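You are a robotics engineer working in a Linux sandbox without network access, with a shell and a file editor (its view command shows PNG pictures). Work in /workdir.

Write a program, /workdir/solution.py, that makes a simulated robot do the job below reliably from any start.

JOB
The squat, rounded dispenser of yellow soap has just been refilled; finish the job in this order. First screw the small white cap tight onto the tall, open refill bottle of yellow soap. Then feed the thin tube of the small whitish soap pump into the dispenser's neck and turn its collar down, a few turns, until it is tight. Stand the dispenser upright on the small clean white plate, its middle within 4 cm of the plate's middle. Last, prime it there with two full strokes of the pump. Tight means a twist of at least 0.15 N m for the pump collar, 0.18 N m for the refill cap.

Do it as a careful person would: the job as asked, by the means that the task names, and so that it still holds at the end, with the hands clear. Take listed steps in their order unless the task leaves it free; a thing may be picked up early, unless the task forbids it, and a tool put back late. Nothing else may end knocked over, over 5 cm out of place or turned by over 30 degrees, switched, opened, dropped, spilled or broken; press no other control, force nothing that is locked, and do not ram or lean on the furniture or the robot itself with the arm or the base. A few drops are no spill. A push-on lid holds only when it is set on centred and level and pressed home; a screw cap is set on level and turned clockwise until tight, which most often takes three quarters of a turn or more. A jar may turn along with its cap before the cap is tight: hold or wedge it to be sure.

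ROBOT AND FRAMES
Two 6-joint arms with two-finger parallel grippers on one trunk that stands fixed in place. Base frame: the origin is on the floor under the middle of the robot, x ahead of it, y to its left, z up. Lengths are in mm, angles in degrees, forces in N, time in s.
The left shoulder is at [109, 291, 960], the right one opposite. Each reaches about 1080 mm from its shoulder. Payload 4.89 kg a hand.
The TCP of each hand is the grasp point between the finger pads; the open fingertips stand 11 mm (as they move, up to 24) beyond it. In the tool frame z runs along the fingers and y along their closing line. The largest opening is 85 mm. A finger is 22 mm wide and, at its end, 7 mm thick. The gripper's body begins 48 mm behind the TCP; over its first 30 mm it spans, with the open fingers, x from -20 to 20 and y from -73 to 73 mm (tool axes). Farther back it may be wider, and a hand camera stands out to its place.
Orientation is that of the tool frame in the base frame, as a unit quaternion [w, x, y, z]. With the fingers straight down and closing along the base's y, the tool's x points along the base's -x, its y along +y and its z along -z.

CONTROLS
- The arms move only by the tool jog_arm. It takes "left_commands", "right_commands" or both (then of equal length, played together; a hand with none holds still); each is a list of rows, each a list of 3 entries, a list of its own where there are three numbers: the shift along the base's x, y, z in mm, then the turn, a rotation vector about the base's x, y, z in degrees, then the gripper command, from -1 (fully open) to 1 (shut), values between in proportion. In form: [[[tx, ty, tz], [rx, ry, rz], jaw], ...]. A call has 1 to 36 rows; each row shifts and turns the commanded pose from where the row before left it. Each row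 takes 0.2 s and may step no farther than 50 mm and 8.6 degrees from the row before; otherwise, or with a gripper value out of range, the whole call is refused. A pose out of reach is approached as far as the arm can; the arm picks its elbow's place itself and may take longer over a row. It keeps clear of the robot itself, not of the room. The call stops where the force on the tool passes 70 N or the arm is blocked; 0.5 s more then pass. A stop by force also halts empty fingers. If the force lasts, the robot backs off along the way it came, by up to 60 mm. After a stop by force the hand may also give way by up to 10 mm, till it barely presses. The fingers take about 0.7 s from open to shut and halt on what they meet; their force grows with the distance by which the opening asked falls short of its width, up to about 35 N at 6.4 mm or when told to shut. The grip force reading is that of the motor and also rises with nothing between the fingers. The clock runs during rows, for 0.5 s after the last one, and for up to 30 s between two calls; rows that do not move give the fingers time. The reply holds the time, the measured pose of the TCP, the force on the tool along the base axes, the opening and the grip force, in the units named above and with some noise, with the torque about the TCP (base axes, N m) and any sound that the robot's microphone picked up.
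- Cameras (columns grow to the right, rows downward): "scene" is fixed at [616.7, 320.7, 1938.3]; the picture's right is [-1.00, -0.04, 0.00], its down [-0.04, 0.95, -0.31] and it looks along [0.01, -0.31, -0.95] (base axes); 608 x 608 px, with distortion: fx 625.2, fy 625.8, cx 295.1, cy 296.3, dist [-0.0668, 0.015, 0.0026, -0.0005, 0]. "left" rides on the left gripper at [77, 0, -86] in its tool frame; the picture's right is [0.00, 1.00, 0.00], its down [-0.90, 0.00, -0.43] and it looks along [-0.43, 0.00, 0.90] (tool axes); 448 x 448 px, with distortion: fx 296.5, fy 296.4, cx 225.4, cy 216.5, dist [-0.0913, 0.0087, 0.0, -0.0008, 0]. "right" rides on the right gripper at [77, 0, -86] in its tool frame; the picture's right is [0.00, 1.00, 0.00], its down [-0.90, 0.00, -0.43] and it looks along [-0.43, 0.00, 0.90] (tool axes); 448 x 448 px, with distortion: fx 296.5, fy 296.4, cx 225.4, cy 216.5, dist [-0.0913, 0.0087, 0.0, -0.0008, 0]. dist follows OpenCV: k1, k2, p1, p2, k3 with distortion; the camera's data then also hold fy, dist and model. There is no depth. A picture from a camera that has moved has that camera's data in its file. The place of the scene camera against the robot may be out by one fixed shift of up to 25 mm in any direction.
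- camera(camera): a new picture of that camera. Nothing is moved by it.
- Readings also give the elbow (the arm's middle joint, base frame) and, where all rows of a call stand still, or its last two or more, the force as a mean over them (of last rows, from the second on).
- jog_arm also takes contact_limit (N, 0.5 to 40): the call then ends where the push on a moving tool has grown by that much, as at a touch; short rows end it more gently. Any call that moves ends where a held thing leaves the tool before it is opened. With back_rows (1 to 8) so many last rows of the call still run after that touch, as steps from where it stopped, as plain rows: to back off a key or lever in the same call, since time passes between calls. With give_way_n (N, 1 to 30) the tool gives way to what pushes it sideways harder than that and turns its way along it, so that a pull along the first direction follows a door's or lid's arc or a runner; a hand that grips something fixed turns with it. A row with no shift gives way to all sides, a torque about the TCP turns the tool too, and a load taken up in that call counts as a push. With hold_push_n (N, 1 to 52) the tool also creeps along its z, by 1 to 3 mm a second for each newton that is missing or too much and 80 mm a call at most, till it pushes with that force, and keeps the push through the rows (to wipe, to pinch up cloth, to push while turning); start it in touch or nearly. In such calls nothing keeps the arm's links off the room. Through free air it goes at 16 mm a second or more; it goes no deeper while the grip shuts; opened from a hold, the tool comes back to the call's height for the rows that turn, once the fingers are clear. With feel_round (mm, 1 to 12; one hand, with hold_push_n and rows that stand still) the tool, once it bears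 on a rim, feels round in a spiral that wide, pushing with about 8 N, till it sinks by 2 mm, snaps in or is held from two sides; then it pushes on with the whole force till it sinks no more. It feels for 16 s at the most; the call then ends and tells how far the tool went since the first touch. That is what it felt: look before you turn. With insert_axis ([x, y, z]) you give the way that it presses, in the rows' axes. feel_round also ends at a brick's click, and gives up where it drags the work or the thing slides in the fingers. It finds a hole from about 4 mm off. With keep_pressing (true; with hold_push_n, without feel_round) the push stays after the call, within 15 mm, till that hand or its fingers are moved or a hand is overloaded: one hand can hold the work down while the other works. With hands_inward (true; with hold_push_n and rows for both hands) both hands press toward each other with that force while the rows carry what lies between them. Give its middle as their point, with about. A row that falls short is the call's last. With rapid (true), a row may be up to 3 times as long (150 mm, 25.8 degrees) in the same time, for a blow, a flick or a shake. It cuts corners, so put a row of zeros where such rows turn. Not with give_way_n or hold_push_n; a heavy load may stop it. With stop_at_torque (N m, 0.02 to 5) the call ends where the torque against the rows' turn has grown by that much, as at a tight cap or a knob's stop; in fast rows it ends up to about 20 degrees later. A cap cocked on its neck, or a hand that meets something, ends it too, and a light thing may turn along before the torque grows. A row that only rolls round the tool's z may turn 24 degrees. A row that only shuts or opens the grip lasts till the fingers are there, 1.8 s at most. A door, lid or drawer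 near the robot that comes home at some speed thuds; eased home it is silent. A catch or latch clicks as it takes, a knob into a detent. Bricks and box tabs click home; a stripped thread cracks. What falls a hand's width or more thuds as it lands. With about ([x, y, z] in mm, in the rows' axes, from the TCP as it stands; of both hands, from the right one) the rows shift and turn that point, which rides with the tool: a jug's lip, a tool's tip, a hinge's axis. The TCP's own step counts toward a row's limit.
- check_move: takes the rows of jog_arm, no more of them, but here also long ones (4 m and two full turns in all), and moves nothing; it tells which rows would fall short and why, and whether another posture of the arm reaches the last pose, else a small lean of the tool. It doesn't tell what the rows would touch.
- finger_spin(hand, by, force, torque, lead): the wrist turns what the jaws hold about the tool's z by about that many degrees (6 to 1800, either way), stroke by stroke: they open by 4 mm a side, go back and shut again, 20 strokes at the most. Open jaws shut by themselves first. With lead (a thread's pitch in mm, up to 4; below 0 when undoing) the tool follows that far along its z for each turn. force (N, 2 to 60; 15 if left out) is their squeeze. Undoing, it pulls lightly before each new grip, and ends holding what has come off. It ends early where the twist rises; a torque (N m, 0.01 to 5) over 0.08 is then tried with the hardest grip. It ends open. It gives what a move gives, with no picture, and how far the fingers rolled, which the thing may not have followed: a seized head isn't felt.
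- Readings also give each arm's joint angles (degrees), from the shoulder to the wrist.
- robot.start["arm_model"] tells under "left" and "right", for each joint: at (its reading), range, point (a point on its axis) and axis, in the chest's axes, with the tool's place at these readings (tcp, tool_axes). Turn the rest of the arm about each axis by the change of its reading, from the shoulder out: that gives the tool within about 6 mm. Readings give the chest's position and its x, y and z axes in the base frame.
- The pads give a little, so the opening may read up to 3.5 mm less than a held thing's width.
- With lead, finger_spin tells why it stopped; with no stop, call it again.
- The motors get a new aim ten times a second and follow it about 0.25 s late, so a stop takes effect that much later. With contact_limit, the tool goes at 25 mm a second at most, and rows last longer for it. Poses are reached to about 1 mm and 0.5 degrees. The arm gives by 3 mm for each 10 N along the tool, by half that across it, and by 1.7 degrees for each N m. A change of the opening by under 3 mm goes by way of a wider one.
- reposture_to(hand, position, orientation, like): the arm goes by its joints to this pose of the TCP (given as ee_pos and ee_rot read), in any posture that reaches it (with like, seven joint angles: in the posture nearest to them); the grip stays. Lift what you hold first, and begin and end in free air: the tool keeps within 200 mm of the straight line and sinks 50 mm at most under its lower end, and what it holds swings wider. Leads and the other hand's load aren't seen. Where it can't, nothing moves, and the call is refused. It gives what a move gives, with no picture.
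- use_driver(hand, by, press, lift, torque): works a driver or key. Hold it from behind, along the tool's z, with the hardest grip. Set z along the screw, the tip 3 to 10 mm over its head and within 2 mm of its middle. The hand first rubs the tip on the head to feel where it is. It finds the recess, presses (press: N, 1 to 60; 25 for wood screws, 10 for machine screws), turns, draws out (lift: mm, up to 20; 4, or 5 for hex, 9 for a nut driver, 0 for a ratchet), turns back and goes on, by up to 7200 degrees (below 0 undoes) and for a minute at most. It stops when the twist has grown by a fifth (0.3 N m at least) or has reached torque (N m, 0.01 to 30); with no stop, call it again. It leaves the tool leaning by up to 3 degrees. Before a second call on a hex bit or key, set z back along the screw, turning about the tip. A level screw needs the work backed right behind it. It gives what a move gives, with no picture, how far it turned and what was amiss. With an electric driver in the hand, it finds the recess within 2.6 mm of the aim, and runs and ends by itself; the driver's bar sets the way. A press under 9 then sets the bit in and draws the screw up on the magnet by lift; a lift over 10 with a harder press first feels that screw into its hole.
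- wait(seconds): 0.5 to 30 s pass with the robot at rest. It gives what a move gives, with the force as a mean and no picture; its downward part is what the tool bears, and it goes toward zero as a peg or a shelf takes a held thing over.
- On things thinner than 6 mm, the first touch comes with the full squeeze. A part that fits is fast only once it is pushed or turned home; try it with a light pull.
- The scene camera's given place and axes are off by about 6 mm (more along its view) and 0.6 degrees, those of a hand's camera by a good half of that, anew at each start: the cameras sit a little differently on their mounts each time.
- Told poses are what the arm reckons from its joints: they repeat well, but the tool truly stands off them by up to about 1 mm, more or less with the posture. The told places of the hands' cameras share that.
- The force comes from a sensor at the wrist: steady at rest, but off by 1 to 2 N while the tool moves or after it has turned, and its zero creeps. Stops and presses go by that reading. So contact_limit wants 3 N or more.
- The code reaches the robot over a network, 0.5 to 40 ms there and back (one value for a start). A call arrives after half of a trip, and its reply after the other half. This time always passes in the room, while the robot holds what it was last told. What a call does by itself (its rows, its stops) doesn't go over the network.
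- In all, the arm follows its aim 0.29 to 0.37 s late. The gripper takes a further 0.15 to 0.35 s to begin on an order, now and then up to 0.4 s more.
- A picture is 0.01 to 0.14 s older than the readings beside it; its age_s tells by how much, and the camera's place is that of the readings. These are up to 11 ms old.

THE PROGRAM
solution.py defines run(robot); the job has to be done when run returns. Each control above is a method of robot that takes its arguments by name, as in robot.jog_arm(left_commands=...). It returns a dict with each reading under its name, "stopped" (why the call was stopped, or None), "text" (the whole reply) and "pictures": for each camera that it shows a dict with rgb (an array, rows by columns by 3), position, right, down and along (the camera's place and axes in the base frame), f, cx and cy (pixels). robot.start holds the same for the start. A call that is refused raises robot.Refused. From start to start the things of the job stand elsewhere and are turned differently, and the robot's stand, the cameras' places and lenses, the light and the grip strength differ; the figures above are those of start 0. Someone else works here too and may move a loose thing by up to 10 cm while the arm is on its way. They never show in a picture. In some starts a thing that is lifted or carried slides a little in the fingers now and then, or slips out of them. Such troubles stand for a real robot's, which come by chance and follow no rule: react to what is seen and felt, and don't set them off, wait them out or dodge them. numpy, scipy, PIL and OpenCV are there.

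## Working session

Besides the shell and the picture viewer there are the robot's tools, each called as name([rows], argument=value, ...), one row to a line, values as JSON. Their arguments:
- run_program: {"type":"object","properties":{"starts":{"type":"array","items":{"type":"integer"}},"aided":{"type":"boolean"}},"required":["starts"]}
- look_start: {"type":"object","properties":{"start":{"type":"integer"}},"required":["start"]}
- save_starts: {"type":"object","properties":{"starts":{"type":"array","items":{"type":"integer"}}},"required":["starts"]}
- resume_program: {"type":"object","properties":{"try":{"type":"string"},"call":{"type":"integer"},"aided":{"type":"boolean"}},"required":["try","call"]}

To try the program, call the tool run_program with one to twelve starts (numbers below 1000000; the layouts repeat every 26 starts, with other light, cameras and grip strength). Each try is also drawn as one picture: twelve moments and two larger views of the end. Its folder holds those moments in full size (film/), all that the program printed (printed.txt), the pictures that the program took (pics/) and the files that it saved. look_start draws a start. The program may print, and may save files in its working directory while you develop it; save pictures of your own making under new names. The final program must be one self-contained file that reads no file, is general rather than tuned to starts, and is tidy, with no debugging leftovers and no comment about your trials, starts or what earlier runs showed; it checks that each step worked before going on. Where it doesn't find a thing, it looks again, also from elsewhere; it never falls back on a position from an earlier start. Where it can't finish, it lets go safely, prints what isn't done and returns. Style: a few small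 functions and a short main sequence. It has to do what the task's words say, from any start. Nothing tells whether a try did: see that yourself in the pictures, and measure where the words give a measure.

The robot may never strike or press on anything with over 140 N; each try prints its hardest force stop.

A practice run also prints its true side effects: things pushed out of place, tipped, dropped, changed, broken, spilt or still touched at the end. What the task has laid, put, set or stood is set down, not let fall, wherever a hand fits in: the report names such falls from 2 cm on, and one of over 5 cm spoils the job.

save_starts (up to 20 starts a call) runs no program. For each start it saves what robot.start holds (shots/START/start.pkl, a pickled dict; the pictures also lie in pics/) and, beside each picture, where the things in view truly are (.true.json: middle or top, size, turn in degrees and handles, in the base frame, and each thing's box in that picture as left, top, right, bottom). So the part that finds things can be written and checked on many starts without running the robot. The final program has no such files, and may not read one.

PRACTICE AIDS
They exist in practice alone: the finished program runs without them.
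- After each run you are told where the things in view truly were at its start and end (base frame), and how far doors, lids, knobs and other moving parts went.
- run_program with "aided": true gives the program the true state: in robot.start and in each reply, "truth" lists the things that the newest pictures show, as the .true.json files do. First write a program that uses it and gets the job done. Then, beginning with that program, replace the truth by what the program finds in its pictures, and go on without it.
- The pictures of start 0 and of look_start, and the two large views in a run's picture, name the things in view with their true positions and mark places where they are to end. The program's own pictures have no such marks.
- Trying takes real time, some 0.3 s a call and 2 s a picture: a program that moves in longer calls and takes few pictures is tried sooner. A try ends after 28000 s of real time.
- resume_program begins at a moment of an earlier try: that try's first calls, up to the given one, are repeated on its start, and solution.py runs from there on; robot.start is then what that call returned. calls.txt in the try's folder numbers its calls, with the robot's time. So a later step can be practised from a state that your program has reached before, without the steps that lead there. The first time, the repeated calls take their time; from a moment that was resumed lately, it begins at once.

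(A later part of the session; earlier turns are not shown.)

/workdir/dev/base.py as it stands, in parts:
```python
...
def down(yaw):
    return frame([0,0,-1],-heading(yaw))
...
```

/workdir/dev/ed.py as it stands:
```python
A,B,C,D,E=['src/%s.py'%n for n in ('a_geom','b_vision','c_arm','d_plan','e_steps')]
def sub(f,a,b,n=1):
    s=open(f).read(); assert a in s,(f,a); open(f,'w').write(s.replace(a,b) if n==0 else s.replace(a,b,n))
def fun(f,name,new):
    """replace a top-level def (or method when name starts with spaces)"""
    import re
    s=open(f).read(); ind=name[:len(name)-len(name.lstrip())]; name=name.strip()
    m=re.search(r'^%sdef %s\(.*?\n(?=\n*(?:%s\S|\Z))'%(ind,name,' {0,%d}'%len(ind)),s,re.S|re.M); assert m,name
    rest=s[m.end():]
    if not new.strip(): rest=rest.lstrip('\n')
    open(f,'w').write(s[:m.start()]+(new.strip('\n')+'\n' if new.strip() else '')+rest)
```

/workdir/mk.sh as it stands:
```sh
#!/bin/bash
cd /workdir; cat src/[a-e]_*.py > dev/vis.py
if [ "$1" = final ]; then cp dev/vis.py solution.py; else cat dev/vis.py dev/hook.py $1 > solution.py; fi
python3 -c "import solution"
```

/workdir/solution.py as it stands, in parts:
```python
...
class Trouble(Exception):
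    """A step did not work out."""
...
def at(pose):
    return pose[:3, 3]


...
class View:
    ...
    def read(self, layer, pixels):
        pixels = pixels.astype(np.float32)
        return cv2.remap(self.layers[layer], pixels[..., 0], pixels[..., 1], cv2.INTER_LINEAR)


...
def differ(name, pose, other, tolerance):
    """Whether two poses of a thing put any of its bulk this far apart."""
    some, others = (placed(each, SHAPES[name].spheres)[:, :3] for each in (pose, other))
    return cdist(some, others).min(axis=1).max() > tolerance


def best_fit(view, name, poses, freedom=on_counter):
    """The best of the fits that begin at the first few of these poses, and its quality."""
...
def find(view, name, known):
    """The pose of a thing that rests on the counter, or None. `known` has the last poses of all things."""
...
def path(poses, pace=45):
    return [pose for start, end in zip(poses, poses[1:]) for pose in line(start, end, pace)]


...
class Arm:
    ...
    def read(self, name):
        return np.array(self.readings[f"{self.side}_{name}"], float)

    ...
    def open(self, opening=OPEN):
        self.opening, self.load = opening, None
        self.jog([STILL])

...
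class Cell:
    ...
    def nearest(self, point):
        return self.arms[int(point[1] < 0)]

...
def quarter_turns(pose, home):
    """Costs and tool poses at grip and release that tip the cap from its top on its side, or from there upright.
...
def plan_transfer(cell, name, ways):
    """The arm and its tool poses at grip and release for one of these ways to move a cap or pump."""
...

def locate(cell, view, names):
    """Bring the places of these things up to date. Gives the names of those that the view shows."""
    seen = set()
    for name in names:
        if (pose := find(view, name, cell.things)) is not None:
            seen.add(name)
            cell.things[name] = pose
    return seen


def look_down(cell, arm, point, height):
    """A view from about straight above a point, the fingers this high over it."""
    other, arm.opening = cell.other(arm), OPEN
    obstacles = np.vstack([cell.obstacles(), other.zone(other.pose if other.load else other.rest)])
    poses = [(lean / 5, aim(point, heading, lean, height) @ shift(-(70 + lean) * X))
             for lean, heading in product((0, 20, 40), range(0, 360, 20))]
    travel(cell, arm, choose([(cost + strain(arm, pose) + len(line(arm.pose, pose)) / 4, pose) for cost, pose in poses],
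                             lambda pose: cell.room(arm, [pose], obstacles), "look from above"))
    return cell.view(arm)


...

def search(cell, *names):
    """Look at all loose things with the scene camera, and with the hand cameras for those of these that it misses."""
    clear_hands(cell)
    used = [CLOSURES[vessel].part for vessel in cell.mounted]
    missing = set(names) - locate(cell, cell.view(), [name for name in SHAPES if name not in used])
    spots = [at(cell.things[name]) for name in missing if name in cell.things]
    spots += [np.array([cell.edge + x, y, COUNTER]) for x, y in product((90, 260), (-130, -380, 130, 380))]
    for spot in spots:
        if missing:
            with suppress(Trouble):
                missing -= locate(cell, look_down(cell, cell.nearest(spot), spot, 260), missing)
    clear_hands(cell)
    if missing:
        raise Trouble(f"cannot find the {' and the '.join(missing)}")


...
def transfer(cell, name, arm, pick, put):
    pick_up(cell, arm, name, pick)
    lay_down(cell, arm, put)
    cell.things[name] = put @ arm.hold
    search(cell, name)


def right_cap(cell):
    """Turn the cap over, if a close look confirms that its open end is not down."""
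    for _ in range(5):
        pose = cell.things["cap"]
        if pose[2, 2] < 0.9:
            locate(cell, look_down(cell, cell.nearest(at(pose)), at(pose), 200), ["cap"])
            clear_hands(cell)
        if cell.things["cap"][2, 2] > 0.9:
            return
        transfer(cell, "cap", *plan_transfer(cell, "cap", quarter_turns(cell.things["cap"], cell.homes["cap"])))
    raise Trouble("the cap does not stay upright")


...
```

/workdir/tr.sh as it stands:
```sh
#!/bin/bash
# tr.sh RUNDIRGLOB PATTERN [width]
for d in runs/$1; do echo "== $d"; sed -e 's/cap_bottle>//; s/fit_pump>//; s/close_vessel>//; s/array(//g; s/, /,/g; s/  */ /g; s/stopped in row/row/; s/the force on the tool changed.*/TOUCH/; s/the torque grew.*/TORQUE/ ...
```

```bash
cd /workdir && python3 - <<'E'
import sys; sys.path.insert(0,'dev')
from ed import *
s=open(E).read()
old=s[s.index('def locate('):s.index('def look_down(')]
sub(E,old,'')
sub(E,'def search(cell, *names):','''def look_at_fallen_cap(cell, pose):
    """The pose that a close look gives for a cap that seems to have fallen over; None if it was something else."""
    if 0 < pose[0, 3] - cell.edge < 350:
        with suppress(Trouble):
            view = look_down(cell, cell.nearest(at(pose)), at(pose), 240)
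            seen = find(view, "cap", {**cell.things, "cap": pose})
            if seen is not None and not differ("cap", seen, pose, 30) and best_fit(view, "cap", [seen])[1] > 0.87:
                return seen
    return None


def locate(cell, view, names):
    """Bring the places of these things up to date. Gives the names of those that the view shows."""
    seen = set()
    for name in sorted(names, key=lambda each: each == "cap"):
        pose = find(view, name, cell.things)
        if name == "cap" and pose is not None and pose[2, 2] < 0.9:
            pose = look_at_fallen_cap(cell, pose)
        if pose is not None:
            seen.add(name)
            cell.things[name] = pose
    return seen


def search(cell, *names):''')
fun(E,'right_cap','''def right_cap(cell):
    """Turn the cap over until its open end is down."""
    for _ in range(5):
        if cell.things["cap"][2, 2] > 0.9:
            return
        transfer(cell, "cap", *plan_transfer(cell, "cap", quarter_turns(cell.things["cap"], cell.homes["cap"])))
    raise Trouble("the cap does not stay upright")
''')
E
cat > dev/x5.py <<'E'

_PLAN = {122: [], 186: [('drop cap', 0, 4)], 177: [('dropat cap',)], 100: [('dropat cap',), ('dropat cap',)], 206: [('drop cap', 10, 4)], 295: [('dropat cap',)]}
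E
./mk.sh "dev/faults.py dev/x5.py"; sed -n '/^# -* looking/,/^def confirm/p' solution.py | head -75
```

```text
# ---------------------------------------------------------------- looking

def look_down(cell, arm, point, height):
    """A view from about straight above a point, the fingers this high over it."""
    other, arm.opening = cell.other(arm), OPEN
    obstacles = np.vstack([cell.obstacles(), other.zone(other.pose if other.load else other.rest)])
    poses = [(lean / 5, aim(point, heading, lean, height) @ shift(-(70 + lean) * X))
             for lean, heading in product((0, 20, 40), range(0, 360, 20))]
    travel(cell, arm, choose([(cost + strain(arm, pose) + len(line(arm.pose, pose)) / 4, pose) for cost, pose in poses],
                             lambda pose: cell.room(arm, [pose], obstacles), "look from above"))
    return cell.view(arm)


def look_at_mouth(cell, arm, vessel):
    """Tell whether a vessel's mouth shows open, and if so take its place from that."""
    pose = cell.things[vessel]
    seen = find_mouth(look_down(cell, arm, apply(pose, SHAPES[vessel].top * Z), 60), vessel, pose)
    cell.things[vessel] = pose if seen is None else seen
    return seen is not None


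def look_at_fallen_cap(cell, pose):
    """The pose that a close look gives for a cap that seems to have fallen over; None if it was something else."""
    if 0 < pose[0, 3] - cell.edge < 350:
        with suppress(Trouble):
            view = look_down(cell, cell.nearest(at(pose)), at(pose), 240)
            seen = find(view, "cap", {**cell.things, "cap": pose})
            if seen is not None and not differ("cap", seen, pose, 30) and best_fit(view, "cap", [seen])[1] > 0.87:
                return seen
    return None


def locate(cell, view, names):
    """Bring the places of these things up to date. Gives the names of those that the view shows."""
    seen = set()
    for name in sorted(names, key=lambda each: each == "cap"):
        pose = find(view, name, cell.things)
        if name == "cap" and pose is not None and pose[2, 2] < 0.9:
            pose = look_at_fallen_cap(cell, pose)
        if pose is not None:
            seen.add(name)
            cell.things[name] = pose
    return seen


def search(cell, *names):
    """Look at all loose things with the scene camera, and with the hand cameras for those of these that it misses."""
    clear_hands(cell)
    used = [CLOSURES[vessel].part for vessel in cell.mounted]
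    missing = set(names) - locate(cell, cell.view(), [name for name in SHAPES if name not in used])
    spots = [at(cell.things[name]) for name in missing if name in cell.things]
    spots += [np.array([cell.edge + x, y, COUNTER]) for x, y in product((90, 260), (-130, -380, 130, 380))]
    for spot in spots:
        if missing:
            with suppress(Trouble):
                missing -= locate(cell, look_down(cell, cell.nearest(spot), spot, 260), missing)
    clear_hands(cell)
    if missing:
        raise Trouble(f"cannot find the {' and the '.join(missing)}")


def confirm(cell, view, name, tolerance):
```

run_program(starts=[3028,3006,3023,3007,3014,3025], aided=true)

```text
start 3028: the program ran to its end; ended at 362 s after 204 calls; force stops 0; side effects: none; picture: runs/030_start3028/film.png
truly, at the start (base frame, mm): soap refill bottle middle [615.0, -222.0, 993.0], turned 111.0 degrees; soap dispenser middle [516.0, 122.0, 965.0], turned 62.0 degrees; side plate top [762.0, 58.0, 906.0], turned -14.0 degrees; soap pump middle [603.0, 301.0, 912.0], slid to -0.0 (shut 0.0, open 11.0); pump collar middle [685.0, 308.0, 914.0], turned -89.0 degrees
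truly, at the end (base frame, mm): soap refill bottle middle [615.0, -223.0, 993.0], turned 110.0 degrees; soap dispenser middle [759.0, 58.0, 972.0], turned 0.0 degrees; side plate top [762.0, 58.0, 906.0], turned -14.0 degrees; soap pump middle [764.0, 60.0, 1062.0], slid to -0.0 (shut 0.0, open 11.0); refill cap middle [615.0, -223.0, 1079.0], turned 110.0 degrees
truly, parts that move: soap pump slides from 0 (shut) to 11 (open) mm: -0 at the start, -0 to 11 on the way, -0 at the end; dishwasher program dial turns from 0 (shut) to 240 (open) degrees: 0 at the start, 0 to 0 on the way, 0 at the end; dishwasher power button slides from 0 (shut) to 2 (open) mm: -0 at the start, -0 to -0 on the way, -0 at the end; kitchen scale tare button slides from 0 (shut) to 2 (open) mm: -0 at the start, -0 to -0 on the way, -0 at the end; top right drawer unit drawer slides from 0 (shut) to 575 (open) mm: 0 at the start, 0 to 0 on the way, 0 at the end; kettle switch turns from 0 (shut) to 14 (open) degrees: 0 at the start, 0 to 0 on the way, 0 at the end; kettle lid turns from 0 (shut) to 82 (open) degrees: -0 at the start, -0 to -0 on the way, -0 at the end
cap_bottle: the cap may have been moved
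sim time 361.9

start 3006: the program ran to its end; ended at 446 s after 236 calls; force stops 0; side effects: none; picture: runs/030_start3006/film.png
truly, at the start (base frame, mm): soap refill bottle middle [630.0, -146.0, 993.0], turned 79.0 degrees; soap dispenser middle [563.0, 186.0, 965.0], turned -46.0 degrees; side plate top [795.0, 78.0, 906.0], turned 4.0 degrees; soap pump middle [603.0, 351.0, 912.0], slid to -0.0 (shut 0.0, open 11.0)
truly, at the end (base frame, mm): soap refill bottle middle [629.0, -148.0, 993.0], turned 77.0 degrees; soap dispenser middle [796.0, 76.0, 972.0], turned -20.0 degrees; side plate top [795.0, 78.0, 906.0], turned 4.0 degrees; soap pump middle [792.0, 73.0, 1062.0], slid to -0.0 (shut 0.0, open 11.0); refill cap middle [629.0, -148.0, 1079.0], turned 65.0 degrees
truly, parts that move: soap pump slides from 0 (shut) to 11 (open) mm: -0 at the start, -0 to 11 on the way, -0 at the end; dishwasher program dial turns from 0 (shut) to 240 (open) degrees: 0 at the start, 0 to 0 on the way, 0 at the end; kitchen scale tare button slides from 0 (shut) to 2 (open) mm: -0 at the start, -0 to -0 on the way, -0 at the end; top right drawer unit drawer slides from 0 (shut) to 575 (open) mm: 0 at the start, 0 to 0 on the way, 0 at the end; kettle lid turns from 0 (shut) to 82 (open) degrees: -0 at the start, -0 to -0 on the way, -0 at the end; kettle switch turns from 0 (shut) to 14 (open) degrees: 0 at the start, 0 to 0 on the way, 0 at the end; dial turns from 0 (shut) to 355 (open) degrees: 0 at the start, 0 to 0 on the way, 0 at the end; dishwasher start button slides from 0 (shut) to 2 (open) mm: -0 at the start, -0 to -0 on the way, -0 at the end
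cap_bottle: the cap has slipped
sim time 446.3

start 3023: the program ran to its end; ended at 380 s after 217 calls; force stops 0; side effects: none; picture: runs/030_start3023/film.png
truly, at the start (base frame, mm): soap refill bottle middle [663.0, -65.0, 993.0], turned 67.0 degrees; soap dispenser middle [725.0, 177.0, 965.0], turned 167.0 degrees; side plate top [890.0, 30.0, 906.0], turned -90.0 degrees; soap pump middle [653.0, 301.0, 912.0], slid to -0.0 (shut 0.0, open 11.0); refill cap middle [680.0, -300.0, 909.0], turned -90.0 degrees
truly, at the end (base frame, mm): soap refill bottle middle [662.0, -68.0, 993.0], turned 66.0 degrees; soap dispenser middle [892.0, 27.0, 972.0], turned -177.0 degrees; side plate top [890.0, 30.0, 906.0], turned -90.0 degrees; soap pump middle [890.0, 32.0, 1062.0], slid to -0.0 (shut 0.0, open 11.0)
truly, parts that move: soap pump slides from 0 (shut) to 11 (open) mm: -0 at the start, -0 to 11 on the way, -0 at the end; dishwasher program dial turns from 0 (shut) to 240 (open) degrees: 0 at the start, 0 to 0 on the way, 0 at the end; dishwasher power button slides from 0 (shut) to 2 (open) mm: -0 at the start, -0 to -0 on the way, -0 at the end; dishwasher start button slides from 0 (shut) to 2 (open) mm: -0 at the start, -0 to -0 on the way, -0 at the end; kitchen scale tare button slides from 0 (shut) to 2 (open) mm: -0 at the start, -0 to -0 on the way, -0 at the end; kettle switch turns from 0 (shut) to 14 (open) degrees: 0 at the start, 0 to 0 on the way, 0 at the end; top right drawer unit drawer slides from 0 (shut) to 575 (open) mm: 0 at the start, 0 to 0 on the way, 0 at the end; dial turns from 0 (shut) to 355 (open) degrees: 0 at the start, 0 to 0 on the way, 0 at the end
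cap_bottle: the cap has slipped
sim time 379.8

start 3007: the program ran to its end; ended at 445 s after 260 calls; force stops 0; side effects: soap refill/cap on the floor; soap refill/cap was dropped, not set down; picture: runs/030_start3007/film.png
truly, at the start (base frame, mm): soap refill bottle middle [582.0, -189.0, 993.0], turned -171.0 degrees; soap dispenser middle [605.0, 100.0, 965.0], turned -123.0 degrees; side plate top [802.0, 60.0, 906.0], turned 168.0 degrees; soap pump middle [603.0, 301.0, 912.0], slid to -0.0 (shut 0.0, open 11.0); pump collar middle [685.0, 308.0, 914.0], turned -89.0 degrees
truly, at the end (base frame, mm): soap refill bottle middle [582.0, -190.0, 993.0], turned -172.0 degrees; soap dispenser middle [605.0, 100.0, 965.0], turned -123.0 degrees; side plate top [802.0, 60.0, 906.0], turned 168.0 degrees; soap pump middle [603.0, 301.0, 912.0], slid to -0.0 (shut 0.0, open 11.0); pump collar middle [685.0, 308.0, 914.0], turned -89.0 degrees
truly, parts that move: soap pump slides from 0 (shut) to 11 (open) mm: -0 at the start, -0 to -0 on the way, -0 at the end; dishwasher program dial turns from 0 (shut) to 240 (open) degrees: 0 at the start, 0 to 0 on the way, 0 at the end; dishwasher power button slides from 0 (shut) to 2 (open) mm: -0 at the start, -0 to -0 on the way, -0 at the end; kitchen scale tare button slides from 0 (shut) to 2 (open) mm: -0 at the start, -0 to -0 on the way, -0 at the end; top right drawer unit drawer slides from 0 (shut) to 575 (open) mm: 0 at the start, 0 to 0 on the way, 0 at the end; kettle switch turns from 0 (shut) to 14 (open) degrees: 0 at the start, 0 to 0 on the way, 0 at the end; second right drawer unit drawer slides from 0 (shut) to 575 (open) mm: 0 at the start, 0 to 0 on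 the way, 0 at the end; kettle lid turns from 0 (shut) to 82 (open) degrees: -0 at the start, -0 to -0 on the way, -0 at the end
cap_bottle: the cap has slipped
cap_bottle: the cap has slipped
cap_bottle: cannot find the cap
cap_bottle: cannot find the cap
cap_bottle: cannot find the cap
cap_bottle: cannot find the cap
cap_bottle: cannot find the cap
cap_bottle: cannot find the cap
cap_bottle: cannot find the cap
Not done: screw the cap onto the refill bottle; screw the pump into the dispenser; stand the dispenser on the plate; prime the pump with two strokes; leave the refill bottle in its place; leave the dispenser on the plate
sim time 444.6

start 3014: the program ran to its end; ended at 290 s after 166 calls; force stops 0; side effects: none; picture: runs/030_start3014/film.png
truly, at the start (base frame, mm): soap refill bottle middle [636.0, -135.0, 993.0], turned 60.0 degrees; soap dispenser middle [614.0, 206.0, 965.0], turned 146.0 degrees; side plate top [877.0, 63.0, 906.0], turned -15.0 degrees; soap pump middle [653.0, 301.0, 912.0], slid to -0.0 (shut 0.0, open 11.0); pump collar middle [735.0, 308.0, 914.0], turned -89.0 degrees; dishwasher program dial middle [548.0, 292.0, 777.0], turned to 0.0 degrees (shut 0.0, open 240.0)
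truly, at the end (base frame, mm): soap refill bottle middle [636.0, -135.0, 993.0], turned 60.0 degrees; soap dispenser middle [614.0, 206.0, 965.0], turned 146.0 degrees; side plate top [877.0, 63.0, 906.0], turned -15.0 degrees; soap pump middle [653.0, 301.0, 912.0], slid to -0.0 (shut 0.0, open 11.0)
truly, parts that move: soap pump slides from 0 (shut) to 11 (open) mm: -0 at the start, -0 to -0 on the way, -0 at the end; dishwasher program dial turns from 0 (shut) to 240 (open) degrees: 0 at the start, 0 to 0 on the way, 0 at the end; dishwasher power button slides from 0 (shut) to 2 (open) mm: -0 at the start, -0 to -0 on the way, -0 at the end; dishwasher start button slides from 0 (shut) to 2 (open) mm: -0 at the start, -0 to -0 on the way, -0 at the end; kitchen scale tare button slides from 0 (shut) to 2 (open) mm: -0 at the start, -0 to -0 on the way, -0 at the end; kettle switch turns from 0 (shut) to 14 (open) degrees: 0 at the start, 0 to 0 on the way, 0 at the end; kettle lid turns from 0 (shut) to 82 (open) degrees: -0 at the start, -0 to -0 on the way, -0 at the end; dial turns from 0 (shut) to 355 (open) degrees: 0 at the start, 0 to 0 on the way, 0 at the end
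cap_bottle: the cap has slipped
cap_bottle: cannot find the cap
cap_bottle: cannot find the cap
cap_bottle: there is no room to get at the cap
cap_bottle: there is no room to get at the cap
cap_bottle: there is no room to get at the cap
cap_bottle: there is no room to get at the cap
cap_bottle: there is no room to get at the cap
cap_bottle: there is no room to get at the cap
Not done: screw the cap onto the refill bottle; screw the pump into the dispenser; stand the dispenser on the plate; prime the pump with two strokes; leave the refill bottle in its place; leave the dispenser on the plate
sim time 290.3

start 3025: the program ran to its end; ended at 379 s after 209 calls; force stops 0; side effects: none; picture: runs/030_start3025/film.png
truly, at the start (base frame, mm): soap refill bottle middle [623.0, -108.0, 993.0], turned 179.0 degrees; soap dispenser middle [621.0, 295.0, 965.0], turned -92.0 degrees; side plate top [905.0, 109.0, 906.0], turned 91.0 degrees; soap pump middle [703.0, 351.0, 912.0], slid to -0.0 (shut 0.0, open 11.0); pump collar middle [785.0, 358.0, 914.0], turned -89.0 degrees
truly, at the end (base frame, mm): soap refill bottle middle [623.0, -108.0, 993.0], turned 179.0 degrees; soap dispenser middle [902.0, 107.0, 972.0], turned 180.0 degrees; side plate top [905.0, 109.0, 906.0], turned 91.0 degrees; soap pump middle [902.0, 113.0, 1062.0], slid to -0.0 (shut 0.0, open 11.0); refill cap middle [623.0, -108.0, 1079.0], turned 124.0 degrees
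truly, parts that move: soap pump slides from 0 (shut) to 11 (open) mm: -0 at the start, -0 to 11 on the way, -0 at the end; dishwasher program dial turns from 0 (shut) to 240 (open) degrees: 0 at the start, 0 to 0 on the way, 0 at the end; dishwasher power button slides from 0 (shut) to 2 (open) mm: -0 at the start, -0 to -0 on the way, -0 at the end; dishwasher start button slides from 0 (shut) to 2 (open) mm: -0 at the start, -0 to -0 on the way, -0 at the end; kitchen scale tare button slides from 0 (shut) to 2 (open) mm: -0 at the start, -0 to -0 on the way, -0 at the end; top right drawer unit drawer slides from 0 (shut) to 575 (open) mm: 0 at the start, 0 to 0 on the way, 0 at the end; kettle switch turns from 0 (shut) to 14 (open) degrees: 0 at the start, 0 to 0 on the way, 0 at the end; second right drawer unit drawer slides from 0 (shut) to 575 (open) mm: 0 at the start, 0 to 0 on the way, 0 at the end
cap_bottle: the cap has slipped
sim time 378.5
```

```bash
cd /workdir && ./tr.sh '030_*3014' 'find cap|PRINT|FAULT|fallen.*PIC|PIC.*fallen' 150 | head -60; python3 dev/pv.py '030_start3014' 'fallen' '::3'
```

```text
== runs/030_start3014
 35.2 find cap ([ 679. ,-300.3, 900. ]),0,'q1.00') err [-1. -0.3 0. ] {'yaw': -90.0,'tilt': 0}
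 35.2 find cap ([ 679. ,-300.3, 900. ]),0,'q1.00') err [-1. -0.3 0. ] {'yaw': -90.0,'tilt': 0}
 35.2 find cap ([ 679. ,-300.3, 900. ]),0,'q1.00') err [-1. -0.3 0. ] {'yaw': -90.0,'tilt': 0}
 64.9 FAULT ('drop cap',10,4)
 72.5 PRINT cap_bottle: the cap has slipped
 83.0 find cap ([ 819.7,-335.9, 916.4]),-6,'q0.93') err [ 195.7 -145.9 22.4] {'yaw': -151.0,'tilt': 90}
 87.8 PIC 19 right _run>search>locate>look_at_fallen_cap>look_down
 87.8 find cap None {'yaw': -151.0,'tilt': 90}
 91.9 find cap ([ 837.1,-337.9, 916.4]),173,'q0.90') err [ 213.1 -147.9 22.4] {'yaw': -151.0,'tilt': 90}
 97.1 PIC 21 right _run>ready_part>search>locate>look_at_fallen_cap>look_down
 97.1 find cap None {'yaw': -151.0,'tilt': 90}
 99.8 find cap None {'yaw': -151.0,'tilt': 90}
 102.6 find cap None {'yaw': -151.0,'tilt': 90}
 106.0 find cap None {'yaw': -151.0,'tilt': 90}
 108.8 find cap None {'yaw': -151.0,'tilt': 90}
 112.2 find cap None {'yaw': -151.0,'tilt': 90}
 114.9 find cap None {'yaw': -151.0,'tilt': 90}
 117.5 find cap None {'yaw': -151.0,'tilt': 90}
 120.5 find cap None {'yaw': -151.0,'tilt': 90}
 128.0 PRINT cap_bottle: cannot find the cap
 128.0 find cap ([ 819.7,-335.9, 916.4]),-6,'q0.93') err [ 195.7 -145.9 22.4] {'yaw': -151.0,'tilt': 90}
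 132.8 PIC 31 right _run>search>locate>look_at_fallen_cap>look_down
 132.8 find cap None {'yaw': -151.0,'tilt': 90}
 136.8 find cap ([ 837.1,-337.9, 916.4]),173,'q0.90') err [ 213.1 -147.9 22.4] {'yaw': -151.0,'tilt': 90}
 142.0 PIC 33 right _run>ready_part>search>locate>look_at_fallen_cap>look_down
 142.0 find cap None {'yaw': -151.0,'tilt': 90}
 144.5 find cap None {'yaw': -151.0,'tilt': 90}
 147.1 find cap None {'yaw': -151.0,'tilt': 90}
 150.4 find cap None {'yaw': -151.0,'tilt': 90}
 153.1 find cap None {'yaw': -151.0,'tilt': 90}
 156.3 find cap None {'yaw': -151.0,'tilt': 90}
 159.0 find cap ([ 845.4,-554.1, 916.4]),178,'q0.83') err [ 221.4 -364.1 22.4] {'yaw': -151.0,'tilt': 90}
 162.0 PIC 40 right _run>ready_part>search>locate>look_at_fallen_cap>look_down
 162.0 find cap None {'yaw': -151.0,'tilt': 90}
 164.5 find cap None {'yaw': -151.0,'tilt': 90}
 167.5 find cap None {'yaw': -151.0,'tilt': 90}
 176.2 PRINT cap_bottle: cannot find the cap
 176.2 find cap None {'yaw': -151.0,'tilt': 90}
 176.2 find cap None {'yaw': -151.0,'tilt': 90}
 180.9 find cap None {'yaw': -151.0,'tilt': 90}
 183.4 find cap ([ 627.9,-197.4, 916.4]),120,'q0.96') err [ 3.9 -7.4 22.4] {'yaw': -151.0,'tilt': 90}
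 185.7 PIC 47 right _run>ready_part>search>locate>look_at_fallen_cap>look_down
 185.7 find cap ([ 627.6,-198. , 916.4]),118,'q1.00') err [ 3.6 -8. 22.4] {'yaw': -151.0,'tilt': 90}
 189.0 PRINT cap_bottle: there is no room to get at the cap
 189.0 find cap ([ 837.1,-337.9, 916.4]),173,'q0.90') err [ 213.1 -147.9 22.4] {'yaw': -151.0,'tilt': 90}
 194.8 PIC 49 right _run>search>locate>look_at_fallen_cap>look_down
 194.8 find cap None {'yaw': -151.0,'tilt': 90}
 199.2 find cap ([ 837.1,-337.9, 916.4]),173,'q0.90') err [ 213.1 -147.9 22.4] {'yaw': -151.0,'tilt': 90}
 204.4 PIC 51 right _run>ready_part>search>locate>look_at_fallen_cap>look_down
 204.4 find cap None {'yaw': -151.0,'tilt': 90}
 206.8 find cap ([ 627.6,-197.9, 916.4]),118,'q1.00') err [ 3.6 -7.9 22.4] {'yaw': -151.0,'tilt': 90}
 208.3 PIC 53 right _run>ready_part>search>locate>look_at_fallen_cap>look_down
 208.3 find cap ([ 627.5,-198. , 916.4]),119,'q0.98') err [ 3.5 -8. 22.4] {'yaw': -151.0,'tilt': 90}
 211.5 PRINT cap_bottle: there is no room to get at the cap
 211.5 find cap ([ 819.7,-336. , 916.4]),-6,'q0.93') err [ 195.7 -146. 22.4] {'yaw': -151.0,'tilt': 90}
 217.2 PIC 55 right _run>search>locate>look_at_fallen_cap>look_down
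 217.2 find cap None {'yaw': -151.0,'tilt': 90}
 221.2 find cap ([ 837.1,-337.9, 916.4]),173,'q0.90') err [ 213.1 -147.9 22.4] {'yaw': -151.0,'tilt': 90}
 226.3 PIC 57 right _run>ready_part>search>locate>look_at_fallen_cap>look_down
```

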